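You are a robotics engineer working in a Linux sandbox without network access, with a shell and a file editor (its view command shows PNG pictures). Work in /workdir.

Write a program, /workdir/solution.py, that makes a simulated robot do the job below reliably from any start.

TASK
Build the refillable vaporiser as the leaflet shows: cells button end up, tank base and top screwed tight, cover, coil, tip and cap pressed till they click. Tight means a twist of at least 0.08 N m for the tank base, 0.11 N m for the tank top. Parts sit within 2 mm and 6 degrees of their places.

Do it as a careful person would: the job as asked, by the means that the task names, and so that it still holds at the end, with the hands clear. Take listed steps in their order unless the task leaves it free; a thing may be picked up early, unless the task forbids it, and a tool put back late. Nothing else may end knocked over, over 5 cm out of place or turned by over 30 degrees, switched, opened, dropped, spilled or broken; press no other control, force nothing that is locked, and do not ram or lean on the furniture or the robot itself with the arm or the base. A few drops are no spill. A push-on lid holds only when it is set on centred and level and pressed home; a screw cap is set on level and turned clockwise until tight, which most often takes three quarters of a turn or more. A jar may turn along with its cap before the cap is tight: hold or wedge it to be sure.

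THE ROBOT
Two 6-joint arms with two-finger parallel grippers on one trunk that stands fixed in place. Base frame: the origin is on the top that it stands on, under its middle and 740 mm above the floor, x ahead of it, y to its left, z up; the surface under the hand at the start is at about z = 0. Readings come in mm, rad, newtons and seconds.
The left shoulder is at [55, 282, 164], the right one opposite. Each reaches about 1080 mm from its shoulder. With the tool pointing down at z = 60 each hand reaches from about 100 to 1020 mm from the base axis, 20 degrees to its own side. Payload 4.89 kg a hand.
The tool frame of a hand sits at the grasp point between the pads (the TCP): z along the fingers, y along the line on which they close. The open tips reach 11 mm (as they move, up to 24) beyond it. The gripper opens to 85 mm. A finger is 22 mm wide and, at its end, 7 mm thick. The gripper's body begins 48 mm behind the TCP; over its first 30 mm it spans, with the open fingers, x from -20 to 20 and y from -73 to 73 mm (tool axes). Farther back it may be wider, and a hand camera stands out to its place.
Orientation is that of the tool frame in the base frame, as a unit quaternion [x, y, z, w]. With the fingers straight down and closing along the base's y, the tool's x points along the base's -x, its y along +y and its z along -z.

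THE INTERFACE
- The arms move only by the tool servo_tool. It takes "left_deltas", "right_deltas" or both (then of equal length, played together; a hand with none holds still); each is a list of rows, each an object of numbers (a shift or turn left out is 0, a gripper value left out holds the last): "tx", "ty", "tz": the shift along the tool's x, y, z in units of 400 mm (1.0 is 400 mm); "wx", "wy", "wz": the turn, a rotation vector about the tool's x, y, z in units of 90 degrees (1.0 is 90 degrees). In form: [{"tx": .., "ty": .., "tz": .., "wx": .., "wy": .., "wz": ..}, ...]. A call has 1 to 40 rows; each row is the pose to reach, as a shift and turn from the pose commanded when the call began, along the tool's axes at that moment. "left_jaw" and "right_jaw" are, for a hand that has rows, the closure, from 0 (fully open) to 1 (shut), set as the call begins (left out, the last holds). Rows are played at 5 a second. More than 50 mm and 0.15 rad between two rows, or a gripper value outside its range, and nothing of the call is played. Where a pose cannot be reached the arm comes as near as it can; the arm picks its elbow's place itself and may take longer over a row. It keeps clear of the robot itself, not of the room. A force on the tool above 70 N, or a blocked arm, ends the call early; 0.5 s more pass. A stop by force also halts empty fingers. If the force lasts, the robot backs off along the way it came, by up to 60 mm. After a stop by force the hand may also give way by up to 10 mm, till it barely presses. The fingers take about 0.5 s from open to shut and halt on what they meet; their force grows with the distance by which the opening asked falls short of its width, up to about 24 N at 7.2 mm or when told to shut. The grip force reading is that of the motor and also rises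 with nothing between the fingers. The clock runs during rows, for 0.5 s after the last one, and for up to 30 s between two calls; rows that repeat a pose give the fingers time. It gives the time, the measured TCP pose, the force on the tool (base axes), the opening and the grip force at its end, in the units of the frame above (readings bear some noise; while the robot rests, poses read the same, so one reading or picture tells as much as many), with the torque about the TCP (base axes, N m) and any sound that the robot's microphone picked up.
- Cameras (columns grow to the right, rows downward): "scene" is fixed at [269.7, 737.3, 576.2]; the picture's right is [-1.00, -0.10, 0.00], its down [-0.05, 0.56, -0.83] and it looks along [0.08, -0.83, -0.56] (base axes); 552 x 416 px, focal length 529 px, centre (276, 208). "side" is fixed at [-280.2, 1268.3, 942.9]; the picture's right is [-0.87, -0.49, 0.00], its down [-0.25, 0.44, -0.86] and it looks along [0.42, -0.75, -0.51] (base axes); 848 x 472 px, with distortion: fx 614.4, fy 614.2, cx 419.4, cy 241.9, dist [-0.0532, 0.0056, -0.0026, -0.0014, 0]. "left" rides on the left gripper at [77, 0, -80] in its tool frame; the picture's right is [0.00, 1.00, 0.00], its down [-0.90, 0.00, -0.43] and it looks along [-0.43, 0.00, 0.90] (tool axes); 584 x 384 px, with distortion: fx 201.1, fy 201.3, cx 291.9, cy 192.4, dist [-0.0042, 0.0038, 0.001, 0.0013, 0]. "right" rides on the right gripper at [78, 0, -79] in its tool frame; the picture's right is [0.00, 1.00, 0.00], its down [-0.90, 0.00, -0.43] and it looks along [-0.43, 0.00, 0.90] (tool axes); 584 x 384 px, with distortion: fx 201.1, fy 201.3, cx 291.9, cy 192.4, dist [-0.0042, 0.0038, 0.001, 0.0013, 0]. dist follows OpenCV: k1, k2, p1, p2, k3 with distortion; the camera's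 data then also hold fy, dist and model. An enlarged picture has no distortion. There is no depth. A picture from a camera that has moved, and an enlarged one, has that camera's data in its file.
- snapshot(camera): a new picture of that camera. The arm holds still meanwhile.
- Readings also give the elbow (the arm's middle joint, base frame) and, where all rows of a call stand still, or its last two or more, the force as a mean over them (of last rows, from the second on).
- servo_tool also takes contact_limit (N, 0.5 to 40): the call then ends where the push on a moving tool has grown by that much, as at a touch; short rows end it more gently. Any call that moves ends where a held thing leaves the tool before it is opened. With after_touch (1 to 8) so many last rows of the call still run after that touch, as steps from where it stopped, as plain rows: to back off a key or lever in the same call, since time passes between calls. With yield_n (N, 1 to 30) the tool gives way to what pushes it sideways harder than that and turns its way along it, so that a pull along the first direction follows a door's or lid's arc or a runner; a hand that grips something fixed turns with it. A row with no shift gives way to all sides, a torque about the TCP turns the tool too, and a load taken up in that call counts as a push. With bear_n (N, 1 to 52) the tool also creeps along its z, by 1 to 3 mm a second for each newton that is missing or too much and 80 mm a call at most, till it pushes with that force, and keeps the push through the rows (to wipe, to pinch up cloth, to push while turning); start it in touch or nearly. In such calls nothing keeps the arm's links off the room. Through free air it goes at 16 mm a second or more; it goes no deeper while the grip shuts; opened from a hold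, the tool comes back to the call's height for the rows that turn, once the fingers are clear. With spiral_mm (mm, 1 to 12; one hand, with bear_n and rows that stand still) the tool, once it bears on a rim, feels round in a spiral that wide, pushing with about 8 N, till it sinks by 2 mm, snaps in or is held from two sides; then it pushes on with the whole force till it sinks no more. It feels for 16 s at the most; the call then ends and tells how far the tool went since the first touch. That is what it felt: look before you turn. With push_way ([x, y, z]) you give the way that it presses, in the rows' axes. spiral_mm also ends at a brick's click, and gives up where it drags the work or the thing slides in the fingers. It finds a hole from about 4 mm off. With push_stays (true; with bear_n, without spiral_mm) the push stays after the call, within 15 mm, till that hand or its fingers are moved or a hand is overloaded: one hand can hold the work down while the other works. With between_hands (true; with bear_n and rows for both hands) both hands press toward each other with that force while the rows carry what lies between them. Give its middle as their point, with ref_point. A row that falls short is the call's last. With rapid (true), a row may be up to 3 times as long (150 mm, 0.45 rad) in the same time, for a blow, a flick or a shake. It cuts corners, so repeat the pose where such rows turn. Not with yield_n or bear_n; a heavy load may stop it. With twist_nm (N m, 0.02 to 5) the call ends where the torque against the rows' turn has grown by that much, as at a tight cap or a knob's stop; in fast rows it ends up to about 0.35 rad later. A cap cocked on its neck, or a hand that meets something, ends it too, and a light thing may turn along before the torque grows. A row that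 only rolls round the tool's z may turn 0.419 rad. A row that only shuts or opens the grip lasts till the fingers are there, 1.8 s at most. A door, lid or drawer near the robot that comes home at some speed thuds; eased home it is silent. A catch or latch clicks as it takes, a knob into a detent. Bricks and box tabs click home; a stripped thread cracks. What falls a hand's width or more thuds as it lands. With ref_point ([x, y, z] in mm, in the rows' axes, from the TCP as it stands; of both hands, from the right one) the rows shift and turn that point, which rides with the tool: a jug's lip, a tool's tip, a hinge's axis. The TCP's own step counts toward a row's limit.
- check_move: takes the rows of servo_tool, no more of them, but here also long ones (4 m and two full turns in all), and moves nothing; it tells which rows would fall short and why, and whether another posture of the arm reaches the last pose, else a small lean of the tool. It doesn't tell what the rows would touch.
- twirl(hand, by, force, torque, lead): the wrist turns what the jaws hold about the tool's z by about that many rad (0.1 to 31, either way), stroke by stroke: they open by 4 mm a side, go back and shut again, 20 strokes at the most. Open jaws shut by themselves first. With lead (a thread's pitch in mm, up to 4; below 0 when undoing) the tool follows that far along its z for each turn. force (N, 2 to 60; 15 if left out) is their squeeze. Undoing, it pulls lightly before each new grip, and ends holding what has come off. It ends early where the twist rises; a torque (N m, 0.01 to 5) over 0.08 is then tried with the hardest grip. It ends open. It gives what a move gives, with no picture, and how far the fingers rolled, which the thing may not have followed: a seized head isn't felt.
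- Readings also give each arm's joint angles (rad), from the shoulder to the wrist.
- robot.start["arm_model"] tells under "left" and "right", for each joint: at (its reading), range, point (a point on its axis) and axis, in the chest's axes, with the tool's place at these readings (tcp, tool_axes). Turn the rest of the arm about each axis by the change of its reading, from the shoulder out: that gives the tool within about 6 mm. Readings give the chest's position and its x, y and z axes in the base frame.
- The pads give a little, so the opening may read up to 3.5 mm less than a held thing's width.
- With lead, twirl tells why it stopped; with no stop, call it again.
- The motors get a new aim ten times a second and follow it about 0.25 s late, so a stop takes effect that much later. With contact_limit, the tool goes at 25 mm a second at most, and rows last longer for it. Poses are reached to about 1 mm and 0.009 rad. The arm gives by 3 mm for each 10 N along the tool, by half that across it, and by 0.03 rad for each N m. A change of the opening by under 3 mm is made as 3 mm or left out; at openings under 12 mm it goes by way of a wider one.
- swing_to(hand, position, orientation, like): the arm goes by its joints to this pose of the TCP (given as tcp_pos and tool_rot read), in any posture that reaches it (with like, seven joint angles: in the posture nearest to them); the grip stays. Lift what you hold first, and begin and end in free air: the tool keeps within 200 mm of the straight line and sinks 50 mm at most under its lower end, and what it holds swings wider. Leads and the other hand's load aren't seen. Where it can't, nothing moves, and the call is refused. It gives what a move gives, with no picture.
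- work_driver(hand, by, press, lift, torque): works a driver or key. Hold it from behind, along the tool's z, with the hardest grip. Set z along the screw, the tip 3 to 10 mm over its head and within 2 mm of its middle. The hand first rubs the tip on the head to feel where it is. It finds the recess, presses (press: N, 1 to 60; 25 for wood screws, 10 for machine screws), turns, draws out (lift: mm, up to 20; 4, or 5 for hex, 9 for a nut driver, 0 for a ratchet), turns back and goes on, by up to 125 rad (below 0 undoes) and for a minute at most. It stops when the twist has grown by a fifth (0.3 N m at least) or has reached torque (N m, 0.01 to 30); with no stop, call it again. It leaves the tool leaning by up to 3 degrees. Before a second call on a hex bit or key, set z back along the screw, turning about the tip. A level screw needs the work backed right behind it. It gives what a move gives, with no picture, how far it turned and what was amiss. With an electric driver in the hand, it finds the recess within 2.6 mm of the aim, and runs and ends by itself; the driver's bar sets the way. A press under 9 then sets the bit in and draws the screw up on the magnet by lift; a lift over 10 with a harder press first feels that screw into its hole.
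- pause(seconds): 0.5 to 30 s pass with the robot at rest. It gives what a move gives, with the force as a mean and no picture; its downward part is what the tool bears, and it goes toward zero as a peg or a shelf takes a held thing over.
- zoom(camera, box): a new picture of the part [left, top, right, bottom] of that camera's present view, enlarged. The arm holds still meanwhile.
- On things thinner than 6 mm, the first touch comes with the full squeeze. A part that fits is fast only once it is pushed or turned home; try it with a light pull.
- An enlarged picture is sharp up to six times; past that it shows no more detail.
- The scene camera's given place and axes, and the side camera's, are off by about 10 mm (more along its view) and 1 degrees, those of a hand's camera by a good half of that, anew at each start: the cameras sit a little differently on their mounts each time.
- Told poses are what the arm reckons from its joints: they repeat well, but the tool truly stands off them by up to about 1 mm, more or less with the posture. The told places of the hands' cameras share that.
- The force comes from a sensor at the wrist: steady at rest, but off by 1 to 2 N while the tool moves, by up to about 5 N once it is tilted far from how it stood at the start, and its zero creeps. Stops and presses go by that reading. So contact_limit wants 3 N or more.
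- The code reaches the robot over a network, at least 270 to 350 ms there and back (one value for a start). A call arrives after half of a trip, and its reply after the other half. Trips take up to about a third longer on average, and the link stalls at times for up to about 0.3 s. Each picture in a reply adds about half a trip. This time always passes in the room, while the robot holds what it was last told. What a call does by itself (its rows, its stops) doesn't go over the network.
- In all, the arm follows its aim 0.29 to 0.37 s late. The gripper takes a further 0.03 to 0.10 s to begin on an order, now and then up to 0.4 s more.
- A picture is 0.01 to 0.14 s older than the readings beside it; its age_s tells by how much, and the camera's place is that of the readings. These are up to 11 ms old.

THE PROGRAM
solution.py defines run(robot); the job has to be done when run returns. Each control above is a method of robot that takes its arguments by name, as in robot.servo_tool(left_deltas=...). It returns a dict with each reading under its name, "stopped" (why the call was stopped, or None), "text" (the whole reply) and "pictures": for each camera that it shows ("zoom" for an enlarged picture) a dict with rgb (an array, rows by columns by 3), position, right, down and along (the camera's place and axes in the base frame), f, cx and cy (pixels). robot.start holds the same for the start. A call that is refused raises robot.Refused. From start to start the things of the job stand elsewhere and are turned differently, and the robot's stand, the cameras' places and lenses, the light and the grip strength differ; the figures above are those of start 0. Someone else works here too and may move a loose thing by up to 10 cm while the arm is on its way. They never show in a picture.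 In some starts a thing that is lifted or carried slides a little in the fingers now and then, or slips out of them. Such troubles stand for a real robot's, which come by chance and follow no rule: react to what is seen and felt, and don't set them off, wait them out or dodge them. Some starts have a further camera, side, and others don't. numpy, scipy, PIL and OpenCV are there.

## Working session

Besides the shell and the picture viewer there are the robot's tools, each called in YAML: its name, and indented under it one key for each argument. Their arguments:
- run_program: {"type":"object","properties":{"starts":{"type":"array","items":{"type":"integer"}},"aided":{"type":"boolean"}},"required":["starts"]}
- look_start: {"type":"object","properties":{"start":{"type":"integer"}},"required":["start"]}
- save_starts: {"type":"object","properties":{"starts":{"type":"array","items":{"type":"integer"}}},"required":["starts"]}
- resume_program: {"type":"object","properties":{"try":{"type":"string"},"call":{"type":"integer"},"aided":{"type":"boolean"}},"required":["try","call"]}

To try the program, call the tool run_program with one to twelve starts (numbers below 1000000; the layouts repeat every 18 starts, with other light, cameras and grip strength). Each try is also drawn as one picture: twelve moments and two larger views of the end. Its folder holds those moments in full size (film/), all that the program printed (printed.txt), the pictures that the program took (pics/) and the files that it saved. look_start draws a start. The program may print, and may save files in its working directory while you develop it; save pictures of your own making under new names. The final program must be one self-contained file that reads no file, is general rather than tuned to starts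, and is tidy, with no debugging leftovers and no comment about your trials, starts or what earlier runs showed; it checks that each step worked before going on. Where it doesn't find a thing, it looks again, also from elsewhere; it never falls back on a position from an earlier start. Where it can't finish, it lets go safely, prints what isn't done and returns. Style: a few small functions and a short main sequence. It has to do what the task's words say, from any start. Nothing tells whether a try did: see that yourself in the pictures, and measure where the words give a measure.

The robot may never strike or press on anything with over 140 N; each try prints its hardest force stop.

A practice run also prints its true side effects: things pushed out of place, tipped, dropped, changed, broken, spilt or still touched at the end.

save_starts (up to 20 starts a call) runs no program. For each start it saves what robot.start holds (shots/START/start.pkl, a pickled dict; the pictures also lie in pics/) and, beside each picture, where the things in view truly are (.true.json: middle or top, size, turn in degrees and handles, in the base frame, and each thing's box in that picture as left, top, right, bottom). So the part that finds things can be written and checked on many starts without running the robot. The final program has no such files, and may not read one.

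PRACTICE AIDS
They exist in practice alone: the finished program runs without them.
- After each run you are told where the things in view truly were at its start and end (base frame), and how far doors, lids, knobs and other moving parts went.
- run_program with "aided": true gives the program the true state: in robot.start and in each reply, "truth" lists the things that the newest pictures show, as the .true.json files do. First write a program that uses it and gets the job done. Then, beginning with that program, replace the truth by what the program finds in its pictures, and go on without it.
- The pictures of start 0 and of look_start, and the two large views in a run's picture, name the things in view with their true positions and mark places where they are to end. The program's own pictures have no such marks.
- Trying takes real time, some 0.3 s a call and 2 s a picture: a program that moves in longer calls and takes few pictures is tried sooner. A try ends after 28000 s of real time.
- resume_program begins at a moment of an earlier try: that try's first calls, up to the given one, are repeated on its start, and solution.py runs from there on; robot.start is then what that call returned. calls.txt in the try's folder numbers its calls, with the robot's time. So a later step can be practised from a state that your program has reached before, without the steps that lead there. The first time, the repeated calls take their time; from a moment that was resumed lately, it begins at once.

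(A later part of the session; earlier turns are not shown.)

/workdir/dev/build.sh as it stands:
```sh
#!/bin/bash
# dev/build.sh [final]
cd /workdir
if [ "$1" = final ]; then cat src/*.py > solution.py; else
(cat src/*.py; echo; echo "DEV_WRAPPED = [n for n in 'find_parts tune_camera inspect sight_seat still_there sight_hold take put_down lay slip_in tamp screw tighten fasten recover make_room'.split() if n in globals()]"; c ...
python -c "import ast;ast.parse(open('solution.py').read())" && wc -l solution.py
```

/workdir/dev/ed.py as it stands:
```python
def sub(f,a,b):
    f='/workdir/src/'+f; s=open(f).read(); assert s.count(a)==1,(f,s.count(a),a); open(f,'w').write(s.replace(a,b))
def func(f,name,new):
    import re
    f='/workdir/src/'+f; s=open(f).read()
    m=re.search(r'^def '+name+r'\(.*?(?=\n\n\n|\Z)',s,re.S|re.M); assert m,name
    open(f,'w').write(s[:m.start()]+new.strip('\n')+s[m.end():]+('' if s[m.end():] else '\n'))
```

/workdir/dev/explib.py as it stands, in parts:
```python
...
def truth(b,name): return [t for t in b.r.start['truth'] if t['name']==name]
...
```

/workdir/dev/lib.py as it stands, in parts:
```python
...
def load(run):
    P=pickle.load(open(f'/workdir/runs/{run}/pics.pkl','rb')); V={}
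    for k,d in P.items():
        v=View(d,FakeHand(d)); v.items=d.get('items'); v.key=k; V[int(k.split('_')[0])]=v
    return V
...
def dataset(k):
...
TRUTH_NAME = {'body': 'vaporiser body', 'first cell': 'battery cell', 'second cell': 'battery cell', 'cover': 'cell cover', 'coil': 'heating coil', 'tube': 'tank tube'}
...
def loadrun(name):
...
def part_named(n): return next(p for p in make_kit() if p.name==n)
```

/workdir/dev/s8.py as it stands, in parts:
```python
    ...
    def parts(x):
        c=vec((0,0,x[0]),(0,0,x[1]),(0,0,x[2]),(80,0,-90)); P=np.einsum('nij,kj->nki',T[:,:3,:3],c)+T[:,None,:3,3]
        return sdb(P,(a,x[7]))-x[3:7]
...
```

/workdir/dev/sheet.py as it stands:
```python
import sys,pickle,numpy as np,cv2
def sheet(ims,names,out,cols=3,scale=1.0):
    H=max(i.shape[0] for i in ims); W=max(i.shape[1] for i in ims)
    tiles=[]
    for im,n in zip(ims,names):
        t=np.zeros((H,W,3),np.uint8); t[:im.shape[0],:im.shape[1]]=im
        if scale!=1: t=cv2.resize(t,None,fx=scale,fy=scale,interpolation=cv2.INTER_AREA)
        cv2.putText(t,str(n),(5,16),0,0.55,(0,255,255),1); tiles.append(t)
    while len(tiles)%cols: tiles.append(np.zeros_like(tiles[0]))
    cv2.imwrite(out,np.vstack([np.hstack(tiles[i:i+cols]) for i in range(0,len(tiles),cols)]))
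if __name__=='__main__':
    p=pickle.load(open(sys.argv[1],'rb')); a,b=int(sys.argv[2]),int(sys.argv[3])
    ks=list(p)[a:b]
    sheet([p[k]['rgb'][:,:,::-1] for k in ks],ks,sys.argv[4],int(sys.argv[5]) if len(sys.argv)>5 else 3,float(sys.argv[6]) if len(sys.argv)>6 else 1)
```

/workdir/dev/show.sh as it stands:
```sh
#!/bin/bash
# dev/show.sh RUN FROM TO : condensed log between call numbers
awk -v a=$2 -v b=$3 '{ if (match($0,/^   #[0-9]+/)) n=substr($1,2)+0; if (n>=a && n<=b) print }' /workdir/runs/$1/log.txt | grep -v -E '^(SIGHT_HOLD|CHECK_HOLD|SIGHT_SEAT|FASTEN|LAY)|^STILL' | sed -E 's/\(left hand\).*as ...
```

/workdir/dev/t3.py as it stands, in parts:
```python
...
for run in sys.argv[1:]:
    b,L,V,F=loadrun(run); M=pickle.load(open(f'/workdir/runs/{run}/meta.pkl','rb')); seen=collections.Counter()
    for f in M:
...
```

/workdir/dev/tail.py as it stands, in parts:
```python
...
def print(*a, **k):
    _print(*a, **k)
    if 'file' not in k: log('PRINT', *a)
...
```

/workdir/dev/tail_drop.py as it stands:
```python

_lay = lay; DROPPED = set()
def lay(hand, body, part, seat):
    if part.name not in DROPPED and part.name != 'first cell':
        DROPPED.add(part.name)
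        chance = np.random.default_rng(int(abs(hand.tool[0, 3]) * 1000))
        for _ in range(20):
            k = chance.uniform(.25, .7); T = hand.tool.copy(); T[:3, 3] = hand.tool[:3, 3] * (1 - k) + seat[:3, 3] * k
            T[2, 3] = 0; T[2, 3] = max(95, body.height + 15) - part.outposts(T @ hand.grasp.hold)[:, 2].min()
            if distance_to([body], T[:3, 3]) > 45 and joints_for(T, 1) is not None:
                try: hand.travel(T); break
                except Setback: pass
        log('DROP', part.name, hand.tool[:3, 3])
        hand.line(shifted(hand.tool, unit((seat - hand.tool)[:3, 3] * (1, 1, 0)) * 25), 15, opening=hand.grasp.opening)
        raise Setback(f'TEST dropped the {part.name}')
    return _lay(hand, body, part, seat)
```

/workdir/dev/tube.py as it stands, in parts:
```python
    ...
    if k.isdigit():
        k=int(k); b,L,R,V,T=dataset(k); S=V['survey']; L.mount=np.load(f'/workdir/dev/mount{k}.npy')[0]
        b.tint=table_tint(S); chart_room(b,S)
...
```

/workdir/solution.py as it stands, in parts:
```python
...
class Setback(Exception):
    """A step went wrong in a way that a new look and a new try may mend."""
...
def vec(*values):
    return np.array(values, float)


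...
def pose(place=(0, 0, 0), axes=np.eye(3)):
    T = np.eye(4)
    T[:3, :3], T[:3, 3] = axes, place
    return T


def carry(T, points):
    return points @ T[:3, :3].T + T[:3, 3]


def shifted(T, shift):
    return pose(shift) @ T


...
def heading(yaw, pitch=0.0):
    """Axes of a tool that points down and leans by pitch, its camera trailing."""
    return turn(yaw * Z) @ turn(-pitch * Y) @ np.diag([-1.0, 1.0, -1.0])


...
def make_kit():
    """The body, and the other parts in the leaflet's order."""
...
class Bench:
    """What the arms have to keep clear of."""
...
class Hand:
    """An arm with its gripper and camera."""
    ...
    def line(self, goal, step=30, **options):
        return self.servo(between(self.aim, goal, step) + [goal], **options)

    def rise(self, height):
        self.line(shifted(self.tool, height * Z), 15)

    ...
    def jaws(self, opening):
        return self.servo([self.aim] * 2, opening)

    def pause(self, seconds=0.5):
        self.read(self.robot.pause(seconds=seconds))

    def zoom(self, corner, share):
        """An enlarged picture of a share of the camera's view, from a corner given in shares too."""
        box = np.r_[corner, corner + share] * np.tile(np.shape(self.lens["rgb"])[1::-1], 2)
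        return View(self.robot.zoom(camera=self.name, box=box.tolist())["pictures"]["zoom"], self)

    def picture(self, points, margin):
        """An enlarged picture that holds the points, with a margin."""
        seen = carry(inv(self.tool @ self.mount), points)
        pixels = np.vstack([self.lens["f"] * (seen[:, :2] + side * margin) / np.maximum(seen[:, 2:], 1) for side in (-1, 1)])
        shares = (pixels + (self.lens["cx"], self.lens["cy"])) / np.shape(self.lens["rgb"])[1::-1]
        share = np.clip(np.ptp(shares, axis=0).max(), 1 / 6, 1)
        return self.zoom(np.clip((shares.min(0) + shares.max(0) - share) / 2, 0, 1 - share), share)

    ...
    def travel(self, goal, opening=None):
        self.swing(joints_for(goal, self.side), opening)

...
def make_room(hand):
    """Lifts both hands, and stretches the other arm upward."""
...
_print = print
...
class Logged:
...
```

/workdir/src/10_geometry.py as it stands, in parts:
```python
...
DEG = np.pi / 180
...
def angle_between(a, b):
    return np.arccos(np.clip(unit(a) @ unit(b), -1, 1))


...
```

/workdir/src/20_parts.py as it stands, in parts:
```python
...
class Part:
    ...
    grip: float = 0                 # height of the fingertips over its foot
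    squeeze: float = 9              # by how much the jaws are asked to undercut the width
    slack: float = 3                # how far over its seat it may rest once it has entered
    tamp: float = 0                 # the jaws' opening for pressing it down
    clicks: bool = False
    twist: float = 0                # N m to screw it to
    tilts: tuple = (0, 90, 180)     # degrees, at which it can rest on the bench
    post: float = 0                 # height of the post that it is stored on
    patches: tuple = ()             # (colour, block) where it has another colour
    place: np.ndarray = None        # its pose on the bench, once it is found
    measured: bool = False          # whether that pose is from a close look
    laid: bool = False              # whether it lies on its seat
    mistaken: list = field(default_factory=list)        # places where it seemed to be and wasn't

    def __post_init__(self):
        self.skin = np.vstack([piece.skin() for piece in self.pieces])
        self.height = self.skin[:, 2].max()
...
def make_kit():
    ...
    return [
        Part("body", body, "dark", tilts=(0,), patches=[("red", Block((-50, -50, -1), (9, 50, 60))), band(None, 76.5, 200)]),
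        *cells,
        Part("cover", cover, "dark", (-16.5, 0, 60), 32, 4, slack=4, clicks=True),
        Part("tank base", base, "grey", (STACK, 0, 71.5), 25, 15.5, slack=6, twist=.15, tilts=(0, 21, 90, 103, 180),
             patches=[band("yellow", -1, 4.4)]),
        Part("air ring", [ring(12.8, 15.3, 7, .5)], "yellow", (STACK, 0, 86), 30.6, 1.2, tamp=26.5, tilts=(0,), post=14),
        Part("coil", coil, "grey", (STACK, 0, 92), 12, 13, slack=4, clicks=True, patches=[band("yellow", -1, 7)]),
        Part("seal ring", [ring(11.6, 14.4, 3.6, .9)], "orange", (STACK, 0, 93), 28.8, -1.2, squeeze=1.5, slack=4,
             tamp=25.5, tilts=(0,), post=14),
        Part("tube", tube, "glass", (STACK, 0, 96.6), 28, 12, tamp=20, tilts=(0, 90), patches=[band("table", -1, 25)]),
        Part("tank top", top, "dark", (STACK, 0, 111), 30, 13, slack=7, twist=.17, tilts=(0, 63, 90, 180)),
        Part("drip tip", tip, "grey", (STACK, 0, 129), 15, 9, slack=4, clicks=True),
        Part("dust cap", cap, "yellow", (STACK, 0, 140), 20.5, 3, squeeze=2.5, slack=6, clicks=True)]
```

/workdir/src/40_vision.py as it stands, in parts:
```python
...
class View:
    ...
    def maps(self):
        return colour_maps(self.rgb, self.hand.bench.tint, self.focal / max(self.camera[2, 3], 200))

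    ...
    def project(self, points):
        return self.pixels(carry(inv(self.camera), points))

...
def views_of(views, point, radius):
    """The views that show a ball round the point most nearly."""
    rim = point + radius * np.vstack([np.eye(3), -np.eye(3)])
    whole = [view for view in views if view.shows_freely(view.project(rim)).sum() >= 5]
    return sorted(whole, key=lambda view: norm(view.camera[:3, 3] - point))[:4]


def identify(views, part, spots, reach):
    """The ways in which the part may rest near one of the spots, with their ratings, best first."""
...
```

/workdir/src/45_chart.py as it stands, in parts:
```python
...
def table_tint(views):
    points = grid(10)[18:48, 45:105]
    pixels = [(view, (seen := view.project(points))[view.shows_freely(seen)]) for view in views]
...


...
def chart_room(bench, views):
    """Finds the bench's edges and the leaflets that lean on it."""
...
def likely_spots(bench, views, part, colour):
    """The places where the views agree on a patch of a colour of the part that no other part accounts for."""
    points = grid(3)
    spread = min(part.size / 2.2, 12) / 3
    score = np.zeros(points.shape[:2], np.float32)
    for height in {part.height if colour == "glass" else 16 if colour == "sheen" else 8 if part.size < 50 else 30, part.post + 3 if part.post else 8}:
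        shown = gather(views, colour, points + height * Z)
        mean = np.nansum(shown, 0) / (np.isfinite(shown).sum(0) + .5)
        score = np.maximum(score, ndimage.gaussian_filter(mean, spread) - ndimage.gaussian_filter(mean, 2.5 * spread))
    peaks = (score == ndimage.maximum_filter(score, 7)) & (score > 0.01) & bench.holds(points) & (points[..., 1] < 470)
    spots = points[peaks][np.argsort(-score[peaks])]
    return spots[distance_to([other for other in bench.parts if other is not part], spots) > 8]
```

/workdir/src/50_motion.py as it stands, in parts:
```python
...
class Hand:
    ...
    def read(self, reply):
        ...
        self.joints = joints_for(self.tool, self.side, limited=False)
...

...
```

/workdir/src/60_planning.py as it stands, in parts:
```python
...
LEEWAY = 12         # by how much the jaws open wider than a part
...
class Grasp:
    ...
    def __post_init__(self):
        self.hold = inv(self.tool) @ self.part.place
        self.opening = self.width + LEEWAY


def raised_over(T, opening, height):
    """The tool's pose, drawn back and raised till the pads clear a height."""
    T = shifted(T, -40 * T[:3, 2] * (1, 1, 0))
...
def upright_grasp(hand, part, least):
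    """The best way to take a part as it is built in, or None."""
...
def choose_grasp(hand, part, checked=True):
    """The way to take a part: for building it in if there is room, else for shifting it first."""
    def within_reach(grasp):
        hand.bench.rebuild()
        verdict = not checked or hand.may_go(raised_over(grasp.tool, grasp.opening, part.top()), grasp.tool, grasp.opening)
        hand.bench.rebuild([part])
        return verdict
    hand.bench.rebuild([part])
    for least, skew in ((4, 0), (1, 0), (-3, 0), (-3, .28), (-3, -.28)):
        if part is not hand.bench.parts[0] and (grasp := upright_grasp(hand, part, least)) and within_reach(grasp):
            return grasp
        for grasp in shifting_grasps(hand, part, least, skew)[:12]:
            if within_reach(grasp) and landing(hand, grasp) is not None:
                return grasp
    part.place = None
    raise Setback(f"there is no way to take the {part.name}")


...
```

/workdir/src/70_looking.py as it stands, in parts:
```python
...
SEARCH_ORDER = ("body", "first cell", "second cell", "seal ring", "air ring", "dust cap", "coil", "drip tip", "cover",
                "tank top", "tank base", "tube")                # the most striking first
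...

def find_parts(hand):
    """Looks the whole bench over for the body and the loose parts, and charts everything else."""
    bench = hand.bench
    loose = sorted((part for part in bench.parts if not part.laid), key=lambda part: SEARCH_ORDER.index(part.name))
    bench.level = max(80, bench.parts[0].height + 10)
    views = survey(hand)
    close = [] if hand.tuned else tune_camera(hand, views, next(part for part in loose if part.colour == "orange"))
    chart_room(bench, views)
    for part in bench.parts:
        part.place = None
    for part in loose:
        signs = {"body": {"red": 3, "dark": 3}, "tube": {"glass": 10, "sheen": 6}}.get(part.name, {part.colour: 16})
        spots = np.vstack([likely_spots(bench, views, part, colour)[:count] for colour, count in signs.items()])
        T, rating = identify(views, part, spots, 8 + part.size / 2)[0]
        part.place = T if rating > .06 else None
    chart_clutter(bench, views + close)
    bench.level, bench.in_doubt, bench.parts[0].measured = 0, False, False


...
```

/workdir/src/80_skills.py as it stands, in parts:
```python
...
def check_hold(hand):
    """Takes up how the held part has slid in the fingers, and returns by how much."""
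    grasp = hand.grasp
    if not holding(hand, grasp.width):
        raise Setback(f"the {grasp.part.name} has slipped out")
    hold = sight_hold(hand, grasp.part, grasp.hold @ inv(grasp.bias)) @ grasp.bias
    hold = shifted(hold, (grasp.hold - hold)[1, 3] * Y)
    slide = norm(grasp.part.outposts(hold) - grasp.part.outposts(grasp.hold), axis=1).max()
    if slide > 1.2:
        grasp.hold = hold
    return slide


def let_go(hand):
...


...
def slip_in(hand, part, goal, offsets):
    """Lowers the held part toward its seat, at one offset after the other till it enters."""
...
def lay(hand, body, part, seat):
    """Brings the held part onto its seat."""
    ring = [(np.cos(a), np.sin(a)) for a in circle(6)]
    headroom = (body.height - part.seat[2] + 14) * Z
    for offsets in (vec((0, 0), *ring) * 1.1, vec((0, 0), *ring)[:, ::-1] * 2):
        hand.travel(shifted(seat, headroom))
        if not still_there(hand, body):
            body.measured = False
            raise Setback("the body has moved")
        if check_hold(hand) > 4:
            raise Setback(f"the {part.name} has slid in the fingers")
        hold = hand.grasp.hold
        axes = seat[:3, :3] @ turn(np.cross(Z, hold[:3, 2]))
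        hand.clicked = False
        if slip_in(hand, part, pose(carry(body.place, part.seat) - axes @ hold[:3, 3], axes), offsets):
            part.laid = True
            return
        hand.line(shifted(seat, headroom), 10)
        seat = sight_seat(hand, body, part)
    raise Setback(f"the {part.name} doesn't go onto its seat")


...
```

View /tmp/v.png

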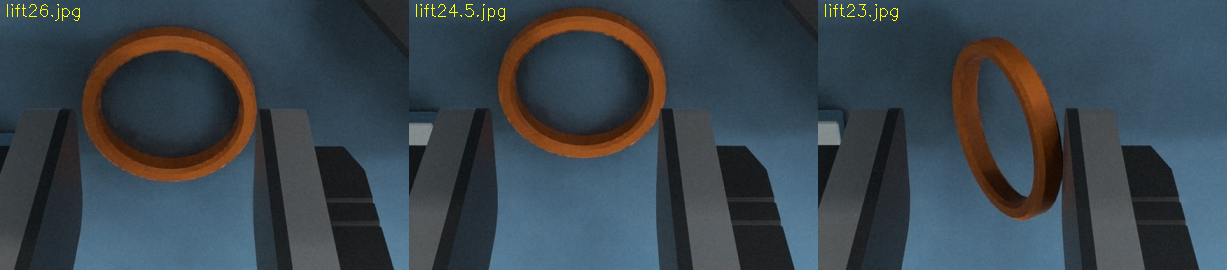

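```bash
cd /workdir; cat > dev/tail_seal.py <<'E'

def run(robot):
    robot = Logged(robot); STATE['robot'] = robot; STATE['in'] = ['x']
    body, *parts = make_kit(); bench = Bench([body]); bench.tint = vec(-.5, .05)
    hand, other = Hand(robot, "left", bench), Hand(robot, "right", bench); hand.other, other.other = other, hand
    make_room(hand)
    def where(): return robot.truth['seal ring'][-1][1]
    c = vec(*where()['centre']); R = heading(0)
    hand.travel(pose(c + 130 * Z, R), 41)
    def shot(name):
        v = hand.picture(carry(hand.tool, vec((0, 0, 22))), 22); cv2.imwrite(name + '.jpg', v.rgb[:, :, ::-1])
    def side(name):
        s = robot.start['pictures']['scene']; d = carry(hand.tool, 22 * Z) - s['position']
        u, v = s['cx'] + s['f'] * (d @ s['right']) / (d @ s['along']), s['cy'] + s['f'] * (d @ s['down']) / (d @ s['along'])
        cv2.imwrite(name + '_s.jpg', np.asarray(robot.zoom(camera='scene', box=[u - 40, v - 30, u + 40, v + 30])['pictures']['zoom']['rgb'])[:, :, ::-1])
    hand.line(pose(vec(*c[:2], 37.5), R), 6); hand.jaws(27.3); hand.line(pose(c + 130 * Z, R)); R = heading(-np.pi / 2)
    c = vec(360, 20, 0); hand.line(pose(c + 130 * Z, R)); hand.line(pose(c + 30 * Z, R)); hand.line(pose(c + 24 * Z, R), 2)
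    side('held'); hand.jaws(41); shot('open'); c0 = vec(*where()['centre'])
    for w in (27.5, 26, 22, 20, 18, 15):
        t = where(); p = (c + vec(*t['centre']) - c0) * (1, 1, 0)
        if t['centre'][2] > 3: _print('not flat', t); break
        hand.line(pose(p + 30 * Z, R), 6); hand.line(pose(p + 23.3 * Z, R), 3); hand.jaws(w); hand.pause(1); a = hand.opening, hand.grip_force, hand.tool[2, 3]; side(f'grip{w}'); out = []
        for z in (26, 30, 45):
            hand.line(pose(p + z * Z, R), 1); shot(f'lift{w}_{z}'); out.append((hand.opening, hand.grip_force, where()['centre'][2], where().get('tilt')))
        _print('ask', w, a, out)
        if where()['centre'][2] > 10: hand.line(pose(p + 25 * Z, R), 4)
        hand.jaws(41); shot('open')
    hand.rise(50)
E
dev/build.sh; cat dev/tail_seal.py >> solution.py
```

```text
1719 solution.py
```

run_program:
  starts: [8]
  aided: true

```text
start 8: the program ran to its end; ended at 157 s after 94 calls; force stops 0; side effects: none; picture: runs/036_start8/film.png
truly, at the start (base frame, mm): vaporiser body middle [186.0, 156.0, 38.0], turned 126.0 degrees; battery cell middle [338.0, 213.0, 33.0], turned -79.0 degrees; battery cell middle [98.0, 59.0, 33.0], turned 161.0 degrees; air ring middle [234.0, -79.0, 17.0], turned -90.0 degrees; seal ring middle [234.0, -131.0, 16.0], turned -90.0 degrees; tank tube middle [247.0, 336.0, 13.0], turned 142.0 degrees; cell cover middle [189.0, 36.0, 8.0], turned -138.0 degrees; tank base middle [148.0, -43.0, 15.0], turned -57.0 degrees; heating coil middle [48.0, 114.0, 6.0], turned -63.0 degrees; tank top middle [126.0, -107.0, 12.0], turned 49.0 degrees; drip tip middle [198.0, -214.0, 8.0], turned -9.0 degrees; dust cap middle [424.0, -186.0, 7.0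], turned 96.0 degrees; leaflet middle [508.0, 87.0, 133.0], turned -95.0 degrees; dosing plunger middle [284.0, 406.0, 63.0], turned -90.0 degrees; dosing plunger middle [284.0, 450.0, 63.0], turned -90.0 degrees; leaflet middle [508.0, 665.0, 133.0], turned -90.0 degrees
truly, at the end (base frame, mm): vaporiser body middle [186.0, 156.0, 38.0], turned 126.0 degrees; battery cell middle [338.0, 213.0, 33.0], turned -79.0 degrees; battery cell middle [98.0, 59.0, 33.0], turned 161.0 degrees; air ring middle [234.0, -79.0, 17.0], turned -90.0 degrees; seal ring middle [364.0, 21.0, 2.0], turned 177.0 degrees; tank tube middle [247.0, 336.0, 13.0], turned 142.0 degrees; cell cover middle [189.0, 36.0, 8.0], turned -138.0 degrees; tank base middle [148.0, -43.0, 15.0], turned -57.0 degrees; heating coil middle [48.0, 114.0, 6.0], turned -63.0 degrees; tank top middle [126.0, -107.0, 12.0], turned 49.0 degrees; drip tip middle [198.0, -214.0, 8.0], turned -9.0 degrees; dust cap middle [424.0, -186.0, 7.0], turned 96.0 degrees; leaflet middle [508.0, 87.0, 133.0], turned -95.0 degrees; dosing plunger middle [284.0, 406.0, 63.0], turned -90.0 degrees; thumb nut middle [194.0, 415.0, 9.0], turned -90.0 degrees; dosing plunger middle [284.0, 450.0, 63.0], turned -90.0 degrees
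ask 27.5 (27.6, 0.3, np.float64(24.1)) [(27.2, 0.2, 2.0, 1), (27.2, 0.0, 2.0, 0), (27.2, 0.1, 2.0, 0)]
ask 26 (26.8, 1.2, np.float64(24.2)) [(26.0, 0.0, 2.0, 1), (26.0, 0.0, 2.0, 0), (26.0, 0.1, 2.0, 0)]
ask 22 (22.4, 0.7, np.float64(24.5)) [(22.8, 1.4, 2.0, 0), (22.0, 0.1, 2.0, 0), (22.0, 0.2, 2.0, 0)]
ask 20 (20.8, 1.4, np.float64(24.4)) [(20.4, 0.9, 2.0, 0), (20.0, 0.0, 2.0, 0), (20.0, 0.1, 2.0, 0)]
ask 18 (18.4, 1.2, np.float64(24.7)) [(18.8, 1.9, 2.0, 0), (18.0, 0.2, 2.0, 0), (18.0, 0.1, 2.0, 0)]
ask 15 (15.9, 2.8, np.float64(24.7)) [(15.9, 2.2, 3.0, 0), (15.9, 1.9, 7.0, 0), (15.9, 2.1, 22.0, 0)]
```

```bash
cd /workdir; python - <<'E'
import sys,cv2,glob
sys.path.insert(0,'dev')
from sheet import sheet
fs=[f'runs/036_start8/{z}.jpg' for z in 'held_s grip26_s grip15_s lift22_26 lift18_26 lift15_45'.split()]
sheet([cv2.resize(cv2.imread(f),(584,400)) for f in fs],[f.split('/')[-1] for f in fs],'/tmp/v.png',3,.7)
E
```

```text
(no output)
```

View /tmp/v.png

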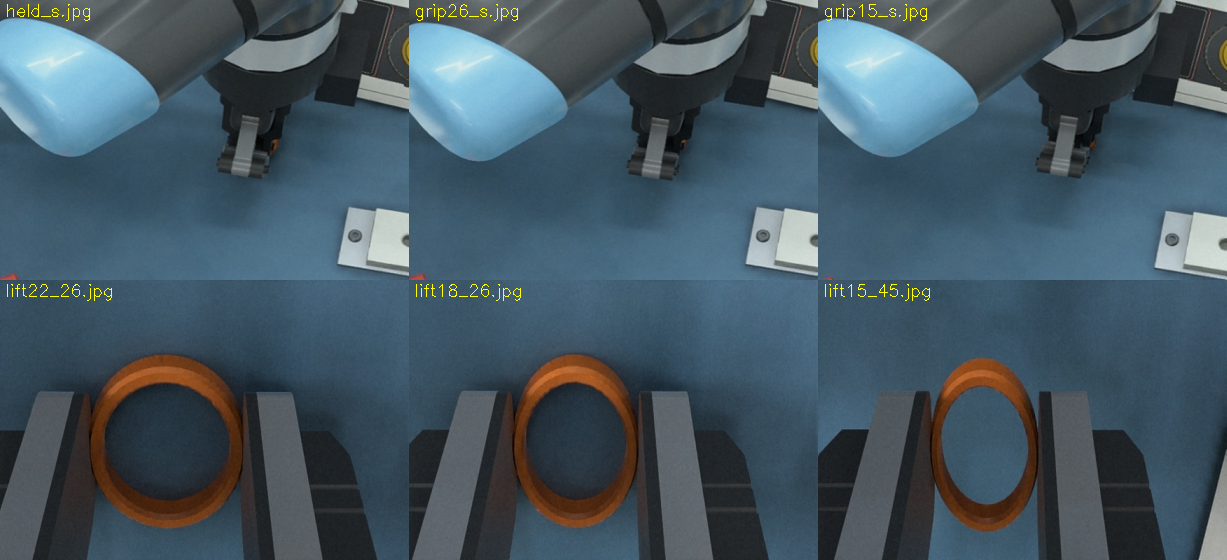

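```bash
cd /workdir; dev/show.sh 033_start8 486 494 | grep -v "jaw=85\|identify"; dev/show.sh 033_start8 545 562 | grep -v "identify\|fit k"; dev/show.sh 033_start8 714 1190 | grep -E "identify coil|measure|grasp|PRINT|FIND" | cut -c1-150
```

```text
 #486 t979 l5 jaw=42.6 p 210.8 14.1 45.6 F -0.1 0 -1 w 42.0 0.0 
 fit k[112] still_there air ring borne 0.75 moved [-0.56 -0.31 -0.31] 0.0deg -> [210.2 13.6 -0.3] yaw -0.0 z[0.0, -0.0, 1.0] (vs truth@487 [-0.8 -1.4 0.2] tilt 0 yaw -85.
 #488 t982 l5 contact=5 p 210.8 14.4 24.9 F 0.3 0.2 -0.1 w 42.0 0.0 
 fit k[113] still_there air ring borne 0.71 moved [-0.66 -0.21 -0.32] 0.0deg -> [210.1 13.7 -0.3] yaw 0.0 (vs truth@489 [-0.9 -1.3 0.2] tilt 0 yaw -85.0)
 fit k[114] sight_hold air ring borne 0.81 moved [-0.11 0.16 1.33] 0.2deg -> [210.8 14.1 -1.3] yaw -0.0 z[-0.003, -0.002, 1.0] (vs truth@490 [-0.2 -0.9 -0.8] tilt 0 yaw -
 fit k[115] sight_hold air ring borne 0.81 moved [ 0.22 0.16 -0.13] 4.0deg -> [210.8 14.2 -1.4] yaw -0.0 z[-0.005, -0.003, 1.0] (vs truth@490 [-0.2 -0.8 -0.9] tilt 0 yaw 
 #491 t985 l2 jaw=21.6 p 210.8 14.4 25 F 0.4 0.4 -0.3 w 30.4 32.3 
 #492 t986 l3 p 210.8 14.2 44.7 F -0.5 0.4 -0.8 w 30.4 32.1 
 #493 t988 l20 p 214.8 9 130 F 0.6 0.4 -0.7 w 21.2 0.0 stopped in row 3 the held thing left the tool
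PRINT Setback: the left arm fell short:  the held thing left the tool; the commanded pose is now the measured one
RECOVER body
 #494 t990 l2 jaw=42.6 p 214.8 8.9 130.1 F 0.3 0.8 -0.7 w 42.4 0.0 
 #545 t1085 l5 contact=5 p 212.4 12.4 25.1 F -0.2 0.2 0 w 42.4 0.1 
 #548 t1088 l2 jaw=21.6 p 212.4 12.4 25.1 F -0.2 0 0.3 w 30.0 32.3 
 #549 t1089 l3 p 211.5 12.1 44.7 F -0.3 0.5 -0.2 w 30.0 32.3 
 #550 t1094 l20 p 171 176.3 141.1 F 0.1 0.2 -0.1 w 21.2 0.1 stopped in row 20 the held thing left the tool
PRINT Setback: the left arm fell short:  the held thing left the tool; the commanded pose is now the measured one
RECOVER body
 #551 t1096 l2 jaw=42.6 p 171 176.3 141.2 F 0.2 0.2 0 w 42.4 0.0 
 #552 t1098 l4 p 170.9 176.2 181.2 F 0.8 0.6 -0.4 w 42.4 0.1 
 #553 t1100 l5 jaw=45 p 132.3 239 250.3 F 0.1 0.6 -0.5 w 45.2 0.0 
 search sight_seat body 0.72 off [0. 0.3 0. ] n 554
 #555 t1103 l7 jaw=42.6 p 171.1 176.4 132.6 F 0.2 0.4 -0.6 w 42.4 0.1 
TAMP body air ring
 #556 t1105 l2 p 171.4 176.4 128.4 F 0.1 0.3 -0.8 w 42.4 0.1 
 #557 t1106 l2 jaw=26.5 p 171.3 176.3 127.4 F -0.1 0.4 -0.6 w 26.4 0.1 
 #558 t1108 l2 p 171.2 176.4 126.5 F 0 0.1 -0.8 w 26.4 0.0 
 #559 t1110 l8 contact=4 p 171.3 176.2 112.8 F -0.2 0.3 0.3 w 26.4 0.0 
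 #560 t1112 l2 p 171.3 176.2 112.8 F 0 0.1 0.5 w 26.4 0.2 
 #561 t1113 l4 p 171.1 176.2 147.4 F 0.2 -0.1 -1.2 w 26.4 0.0 
PRINT Setback: the air ring is not on its seat
RECOVER body
 #562 t1115 l4 p 170.8 176.2 187.3 F 0.4 0.7 -1.2 w 26.4 0.1 
FIND_PARTS
PRINT Setback: TEST dropped the coil
FIND_PARTS
 identify coil 0.06 [ 181.5 -214.5 6. ] yaw -7.2 z[0.992, -0.126, 0.0] (vs truth@751 [ -68.1 -296.2 -8. ] tilt 0 yaw -120.0)
FIND_PARTS
 identify coil 0.06 [ 181.4 -214. 6. ] yaw -8.6 z[0.989, -0.149, 0.0] (vs truth@786 [ -68.3 -296. -8. ] tilt 0 yaw -120.0)
 measure k[179, 180] body 0:0.77 0:0.57 0:0.27 0:0.57 0:0.22 [185.6 155.3 0. ] yaw 124.5 (vs truth@791 [-0.4 -0.7 0. ] tilt 0 yaw 125.0)
 grasp building=False pitch 35>-55 w 12.0 at [ 208. -218. 25.2] yaw -189
 identify coil 0.07 [ 201.4 -214.9 0. ] yaw 0.0 (vs truth@798 [ -61.6 -294.9 -0.5] tilt 0 yaw -120.0)
 measure k[183, 184] coil 0:0.25 None 
PRINT Setback: the coil is not where it was seen
FIND_PARTS
 identify coil 0.08 [201.8 408. 27. ] yaw 180.0 z[0.0, 0.0, -1.0] (vs truth@834 [-61.2 328. -0.5] tilt 0 yaw -120.0)
 measure k[185, 186] body 0:0.77 0:0.57 0:0.27 0:0.21 [185.7 155.2 0. ] yaw 124.5 (vs truth@839 [-0.3 -0.8 0. ] tilt 0 yaw 125.0)
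 grasp building=False pitch -55>35 w 12.0 at [209.1 390.2 27. ] yaw -67
 identify coil 0.06 [186.9 404. 6. ] yaw 67.2 z[0.387, 0.922, 0.0] (vs truth@845 [-70.8 336.5 -8. ] tilt 0 yaw -120.0)
 measure k[189, 190] coil 90:0.23 90:0.23 90:0.22 90:0.22 180:0.28 90:0.22 None 
PRINT Setback: the coil is not where it was seen
FIND_PARTS
 identify coil 0.06 [183.7 420. 6. ] yaw -60.0 z[0.5, -0.866, 0.0] (vs truth@881 [-72.5 328.3 -8. ] tilt 0 yaw -120.0)
 measure k[191, 192] body 0:0.81 0:0.58 0:0.30 0:0.23 0:0.21 [185.6 155.6 0. ] yaw 124.5 (vs truth@886 [-0.4 -0.4 0. ] tilt 0 yaw 125.0)
 grasp building=False pitch -55>-55 w 12.0 at [194.3 392.6 22.2] yaw -76
 identify coil 0.05 [181.4 411.9 6. ] yaw -7.9 z[0.99, -0.138, 0.0] (vs truth@892 [-68.2 330. -8. ] tilt 0 yaw -120.0)
 measure k[195, 196] coil None 
PRINT Setback: the coil is not where it was seen
FIND_PARTS
 identify coil 0.05 [180.4 411.6 6. ] yaw -13.4 z[0.973, -0.232, 0.0] (vs truth@928 [-69.5 328.5 -8. ] tilt 0 yaw -120.0)
FIND_PARTS
 identify coil 0.04 [205.3 421.8 6. ] yaw -128.7 z[-0.625, -0.781, 0.0] (vs truth@963 [-66.1 331.3 -8. ] tilt 0 yaw -120.0)
FIND_PARTS
 identify coil 0.05 [275.5 376.4 6. ] yaw 3.4 z[0.998, 0.06, 0.0] (vs truth@998 [ 26. 297.2 -8. ] tilt 0 yaw -120.0)
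FIND_PARTS
 identify coil 0.04 [ 244.8 -171.4 6. ] yaw 88.6 z[0.024, 1.0, 0.0] (vs truth@1033 [ -17.9 -237.9 -8. ] tilt 0 yaw -120.0)
FIND_PARTS
 identify coil 0.04 [182.5 423.5 6. ] yaw -66.5 z[0.398, -0.917, 0.0] (vs truth@1068 [-75.1 331.1 -8. ] tilt 0 yaw -120.0)
FIND_PARTS
 identify coil 0.04 [291.8 279.7 0. ] yaw 0.0 (vs truth@1103 [ 28.8 199.7 -0.5] tilt 0 yaw -120.0)
FIND_PARTS
 identify coil 0.05 [180.3 413.6 6. ] yaw -16.8 z[0.957, -0.29, 0.0] (vs truth@1138 [-69.8 329.6 -8. ] tilt 0 yaw -120.0)
FIND_PARTS
 identify coil 0.17 [262.5 79.2 0. ] yaw 0.0 (vs truth@1173 [-0.5 -0.8 -0.5] tilt 0 yaw -120.0)
 measure k[197, 198] body 0:0.73 0:0.55 0:0.28 0:0.40 0:0.23 0:0.20 [185.9 155.2 0. ] yaw 124.6 (vs truth@1178 [-0.1 -0.8 0. ] tilt 0 yaw 125.0)
 grasp building=True pitch -0>0 w 12.0 at [262.5 79.2 37.5] yaw -255
 identify coil 0.35 [262.9 79.5 0. ] yaw 0.0 (vs truth@1184 [-0.1 -0.5 -0.5] tilt 0 yaw -120.0)
 measure k[201, 202] coil 0:0.81 [262.9 79.5 0. ] yaw 0.0 (vs truth@1184 [-0.1 -0.5 -0.5] tilt 0 yaw -120.0)
 grasp building=True pitch -0>0 w 12.0 at [262.9 79.5 37.5] yaw -255
```

```bash
cd /workdir; cat > /tmp/a.py <<'E'
exec(open('/workdir/dev/lib.py').read())
b,L,V,F=loadrun('033_start8'); M=pickle.load(open('/workdir/runs/033_start8/meta.pkl','rb')); p=part_named('coil'); c=vec(263,80,13.5)
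rows=[]
for m in [m for m in M if m.get('identify')=='find_parts' and m['part']=='coil' and m['views'][0]>700][:11:2]:
    S=[V[n] for n in m['views']]; chart_room(b,S); b.parts=[p]
    sp=likely_spots(b,S,p,'grey'); sy=likely_spots(b,S,p,'yellow')
    r=identify(S,p,[c],8)[:2]
    print(m['views'][0],'in spots',[i for i,s in enumerate(m['spots']) if norm((s-c)[:2])<20],'grey rank',[i for i,s in enumerate(sp) if norm((s-c)[:2])<15],len(sp),'yellow',[i for i,s in enumerate(sy) if norm((s-c)[:2])<15],[(round(x,2),T[2,2].round(1)) for T,x in r])
    row=[cv2.resize(cv2.getRectSubPix(v.rgb[:,:,::-1].copy(),(60,60),tuple(v.project(c).tolist())),(120,120)) for v in views_of(S,c,7)]
    row+=[cv2.cvtColor(cv2.resize(cv2.getRectSubPix(v.maps['grey'],(60,60),tuple(v.project(c).tolist())),(120,120)),8) for v in views_of(S,c,7)]
    rows.append(np.hstack(row+[np.zeros((120,120,3),np.uint8)]*(8-len(row))))
cv2.imwrite('/tmp/v.png',np.vstack(rows[:4]))
E
python /tmp/a.py
```

```text
718 in spots [] grey rank [18] 70 yellow [6] [(np.float64(0.12), np.float64(1.0)), (np.float64(0.03), np.float64(0.0))]
801 in spots [] grey rank [16] 68 yellow [10] [(np.float64(0.14), np.float64(1.0)), (np.float64(0.03), np.float64(0.0))]
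895 in spots [] grey rank [18] 63 yellow [] [(np.float64(0.11), np.float64(1.0)), (np.float64(0.03), np.float64(0.0))]
965 in spots [] grey rank [20] 78 yellow [9] [(np.float64(0.12), np.float64(1.0)), (np.float64(0.03), np.float64(0.0))]
1035 in spots [] grey rank [18] 83 yellow [9] [(np.float64(0.14), np.float64(1.0)), (np.float64(0.03), np.float64(0.0))]
1105 in spots [] grey rank [19] 80 yellow [7] [(np.float64(0.14), np.float64(1.0)), (np.float64(0.03), np.float64(0.0))]
```

View /tmp/v.png

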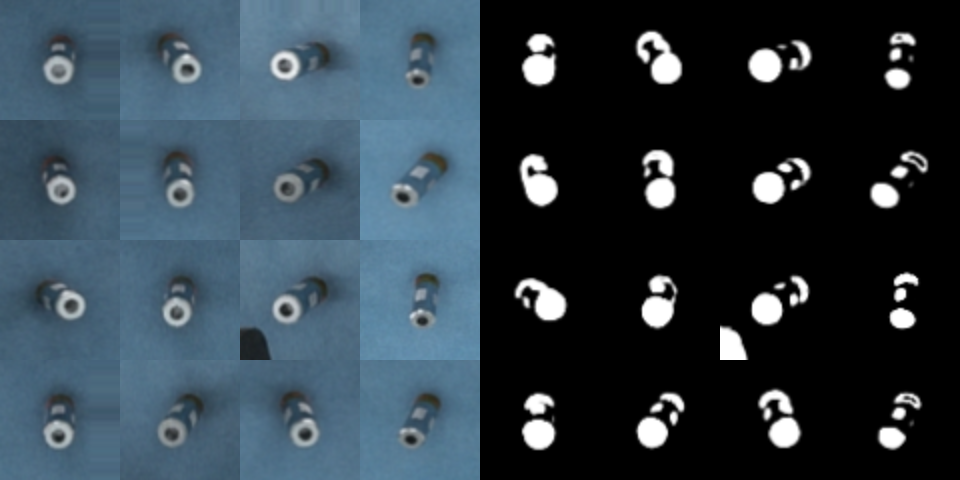

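```bash
cd /workdir; cat > /tmp/e.py <<'E'
exec(open('/workdir/dev/ed.py').read())
sub('45_chart.py','''    for height in {part.height if colour == "glass" else 16 if colour == "sheen" else 8 if part.size < 50 else 30, part.post + 3 if part.post else 8}:
''','''    heights = (8, 30) if part.size > 30 else (8, part.post + 3 if part.post else part.height)
    for height in {"glass": [part.height], "sheen": [16]}.get(colour, heights):
''')
sub('70_looking.py','''    for part in loose:
        signs = {"body": {"red": 3, "dark": 3}, "tube": {"glass": 10, "sheen": 6}}.get(part.name, {part.colour: 16})
        spots = np.vstack([likely_spots(bench, views, part, colour)[:count] for colour, count in signs.items()])
        T, rating = identify(views, part, spots, 8 + part.size / 2)[0]
        part.place = T if rating > .06 else None
''','''    for part in loose:
        part.place = locate(bench, views, part)
''')
sub('70_looking.py','''def find_parts(hand):''','''def locate(bench, views, part):
    """The pose at which the views show a part best, or None."""
    signs = {"body": {"red": 3, "dark": 3}, "tube": {"glass": 10, "sheen": 6}}.get(part.name, {part.colour: 24})
    spots = np.vstack([likely_spots(bench, views, part, colour)[:count] for colour, count in signs.items()])
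    T, rating = identify(views, part, spots, 8 + part.size / 2)[0]
    return T if rating > .06 else None


def find_parts(hand):''')
E
python /tmp/e.py; cat > dev/c8.py <<'E'
exec(open('/workdir/dev/lib.py').read())
import time
_id=identify; LAST={}
def identify(views,part,spots,reach):
    r=_id(views,part,spots,reach); LAST.update(spots=spots,r=r); return r
def rep(p,cs,tilt=None):
    rank=[i for i,s in enumerate(LAST['spots']) if min(norm((s-c)[:2]) for c in cs)<10+p.size/2][:1]
    d=lambda T:min(norm(carry(T,p.middle if p.name!='body' else 38*Z)-c) for c in cs); P,r=LAST['r'][0]
    other=max([x for T,x in LAST['r'] if T is not None and d(T)>15]+[0])
    ok=P is not None and d(P)<5 and (tilt is None or abs(angle_between(P[:3,2],Z)/DEG-tilt)<20)
    return f"{p.name.split()[-1]}{'' if ok else ' BAD'} {rank[0] if rank else '-'} {r:.2f}/{other:.2f}".replace('0.','.')
for k in sys.argv[1:]:
    t0=time.time(); out=[]
    if k.isdigit():
        k=int(k); b,L,R,V,T=dataset(k); S=V['survey']; L.mount=np.load(f'/workdir/dev/mount{k}.npy')[0]; b.tint=table_tint(S); chart_room(b,S)
        for p in sorted(b.parts,key=lambda p:SEARCH_ORDER.index(p.name)):
            p.place=locate(b,S,p); ts=T[TRUTH_NAME.get(p.name,p.name)]; out.append(rep(p,[vec(*t['centre']) for t in ts],ts[0]['tilt']))
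    else:
        run,name,first=k.split(':'); b,L,V,F=loadrun(run); M=pickle.load(open(f'/workdir/runs/{run}/meta.pkl','rb')); p=part_named(name); b.parts=[p]
        for m in [m for m in M if m.get('identify')=='find_parts' and m['part']==name and m['views'][0]>int(first)][:6]:
            S=[V[n] for n in m['views']]; chart_room(b,S); locate(b,S,p); out.append(rep(p,[vec(*m['truth'][-1][1]['centre'])]))
    print(k,round(time.time()-t0),' | '.join(out),flush=True)
E
(python dev/c8.py 0 1 2 3 4 5 6 7 8 033_start8:coil:700 > /tmp/o1 2>&1 &  python dev/c8.py 9 10 11 12 13 14 15 16 17 > /tmp/o2 2>&1; wait); cat /tmp/o1 /tmp/o2 | sed -E 's/\| (cell|ring) [0-9] \.[2-9][0-9]\/\.[0-9]+ //g'
```

```text
0 43 body 0 .40/.06 | cap 0 .56/.16 | coil 3 .15/.05 | tip 1 .27/.14 | cover 0 .48/.18 | top 0 .35/.24 | base 0 .41/.09 | tube 0 .21/.10
1 45 body 0 .37/.06 | cap 0 .48/.20 | coil 6 .17/.09 | tip 1 .33/.15 | cover 0 .49/.19 | top 0 .43/.12 | base 0 .41/.10 | tube 0 .30/.13
2 41 body 0 .43/.00 | cap 0 .55/.19 | coil 3 .12/.09 | tip 0 .34/.15 | cover 0 .49/.18 | top 0 .22/.16 | base 0 .26/.11 | tube 0 .26/.10
3 51 body 0 .22/.05 | cap 0 .68/.17 | coil 3 .18/.00 | tip 1 .31/.14 | cover 0 .51/.11 | top 0 .41/.13 | base 1 .31/.09 | tube 0 .36/.09
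4 47 body 0 .43/.00 | cap 0 .53/.20 | coil 9 .14/.06 | tip 0 .35/.15 | cover 0 .48/.23 | top 0 .39/.16 | base 0 .26/.09 | tube 0 .32/.09
5 41 body 0 .36/.07 | cap 0 .50/.19 | coil 6 .18/.11 | tip 0 .33/.16 | cover 0 .37/.13 | top 0 .39/.17 | base 0 .26/.10 | tube 0 .38/.11
6 38 body 0 .43/.10 | cap 0 .59/.19 | coil 6 .16/.10 | tip 0 .35/.15 | cover 0 .47/.20 | top 0 .39/.15 | base 1 .25/.10 | tube 0 .35/.10
7 39 body 0 .32/.06 | cap 0 .55/.18 | coil 9 .14/.09 | tip 1 .37/.15 | cover 0 .46/.13 | top 0 .43/.16 | base 0 .28/.10 | tube 0 .40/.06
8 38 body 0 .32/.11 | cap 0 .65/.15 | coil 4 .16/.09 | tip 0 .26/.15 | cover 0 .54/.17 | top 0 .45/.11 | base 0 .37/.12 | tube 0 .33/.08
033_start8:coil:700 23 coil 14 .12/.10 | coil 15 .14/.10 | coil 15 .14/.08 | coil 14 .16/.08 | coil 15 .11/.10 | coil 13 .12/.10
9 39 body 0 .43/.10 | cell BAD 0 .32/.10 | cap 0 .64/.16 | coil 3 .17/.09 | tip 1 .29/.14 | cover 0 .52/.17 | top 0 .38/.21 | base 0 .27/.11 | tube 0 .25/.08
10 43 body 0 .37/.08 | cap 0 .64/.19 | coil 6 .15/.11 | tip 0 .27/.17 | cover 0 .36/.10 | top 0 .36/.18 | base 0 .36/.11 | tube 0 .18/.10
11 40 body 0 .29/.07 | cap 0 .63/.18 | coil 5 .18/.08 | tip 1 .33/.12 | cover 0 .23/.10 | top 0 .43/.11 | base 1 .38/.12 | tube 0 .26/.04
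12 47 body 0 .38/.05 | cap 0 .45/.19 | coil 4 .17/.09 | tip 0 .29/.13 | cover 0 .42/.15 | top 0 .39/.22 | base 0 .33/.09 | tube 0 .22/.11
13 47 body 0 .31/.08 | cap 0 .58/.16 | coil 5 .20/.11 | tip 1 .31/.13 | cover 0 .47/.14 | top 0 .39/.17 | base 1 .22/.10 | tube 0 .28/.10
14 44 body 0 .33/.06 | cap 0 .63/.17 | coil 6 .14/.12 | tip 1 .37/.15 | cover 0 .54/.12 | top 0 .40/.13 | base 1 .41/.12 | tube 0 .26/.11
15 38 body 0 .44/.04 | cap 0 .57/.19 | coil 9 .16/.11 | tip 1 .37/.16 | cover 0 .60/.18 | top 0 .46/.18 | base 2 .28/.12 | tube 0 .29/.09
16 39 body 0 .31/.09 | cap 2 .48/.18 | coil 8 .13/.09 | tip 1 .35/.16 | cover 0 .52/.15 | top 0 .42/.14 | base 1 .25/.10 | tube 0 .32/.12
17 38 body 0 .42/.00 | cap 0 .62/.18 | coil 4 .21/.11 | tip 1 .31/.15 | cover 0 .45/.20 | top 0 .39/.13 | base 0 .36/.10 | tube 0 .29/.11
```

```bash
cd /workdir; cat > /tmp/e.py <<'E'
exec(open('/workdir/dev/ed.py').read())
sub('20_parts.py','''    patches: tuple = ()  ''','''    flat: float = 0                 # the width to which the jaws squash it where no post keeps it round
    patches: tuple = ()  ''')
sub('20_parts.py','''tamp=25.5, tilts=(0,), post=14),''','''tamp=25.5, tilts=(0,), post=14, flat=15.8),''')
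sub('20_parts.py','''28.8, -1.2, squeeze=1.5''','''28.8, -.5, squeeze=1.5''')
sub('60_planning.py','''        self.opening = self.width + LEEWAY
''','''        self.opening = self.width + LEEWAY
        self.squashed = self.part.flat > 0 and self.part.place[2, 3] < self.part.post / 2
        if self.squashed:
            self.width = self.part.flat
''')
sub('60_planning.py','''        if part is not hand.bench.parts[0] and (grasp := upright_grasp(hand, part, least)) and within_reach(grasp):
            return grasp
''','''        grasp = part is not hand.bench.parts[0] and upright_grasp(hand, part, least - 4 * (part.flat > 0))
        if grasp and within_reach(grasp):
            return grasp
''')
sub('80_skills.py','''        raise Setback(f"the {grasp.part.name} has slipped out")
    hold = sight_hold''','''        raise Setback(f"the {grasp.part.name} has slipped out")
    if grasp.squashed:
        return 0
    hold = sight_hold''')
sub('80_skills.py','''        hand.clicked = False
        if slip_in(hand, part, pose(carry(body.place, part.seat) - axes @ hold[:3, 3], axes), offsets):
            part.laid = True
            return
''','''        goal, hand.clicked = pose(carry(body.place, part.seat) - axes @ hold[:3, 3], axes), False
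        if hand.grasp.squashed:       # it gets round again, and drops onto its seat, once it is let go
            hand.line(shifted(goal, headroom - 13 * Z), 4)
            let_go(hand)
        if hand.grasp is None or slip_in(hand, part, goal, offsets):
            part.laid = True
            return
''')
E
python /tmp/e.py; sed -i "s/part.name != 'first cell':/part.name in ('seal ring', 'tube', 'tank top', 'drip tip', 'dust cap'):/" dev/tail_drop.py; dev/build.sh; cat dev/tail_drop.py >> solution.py
```

```text
1735 solution.py
```

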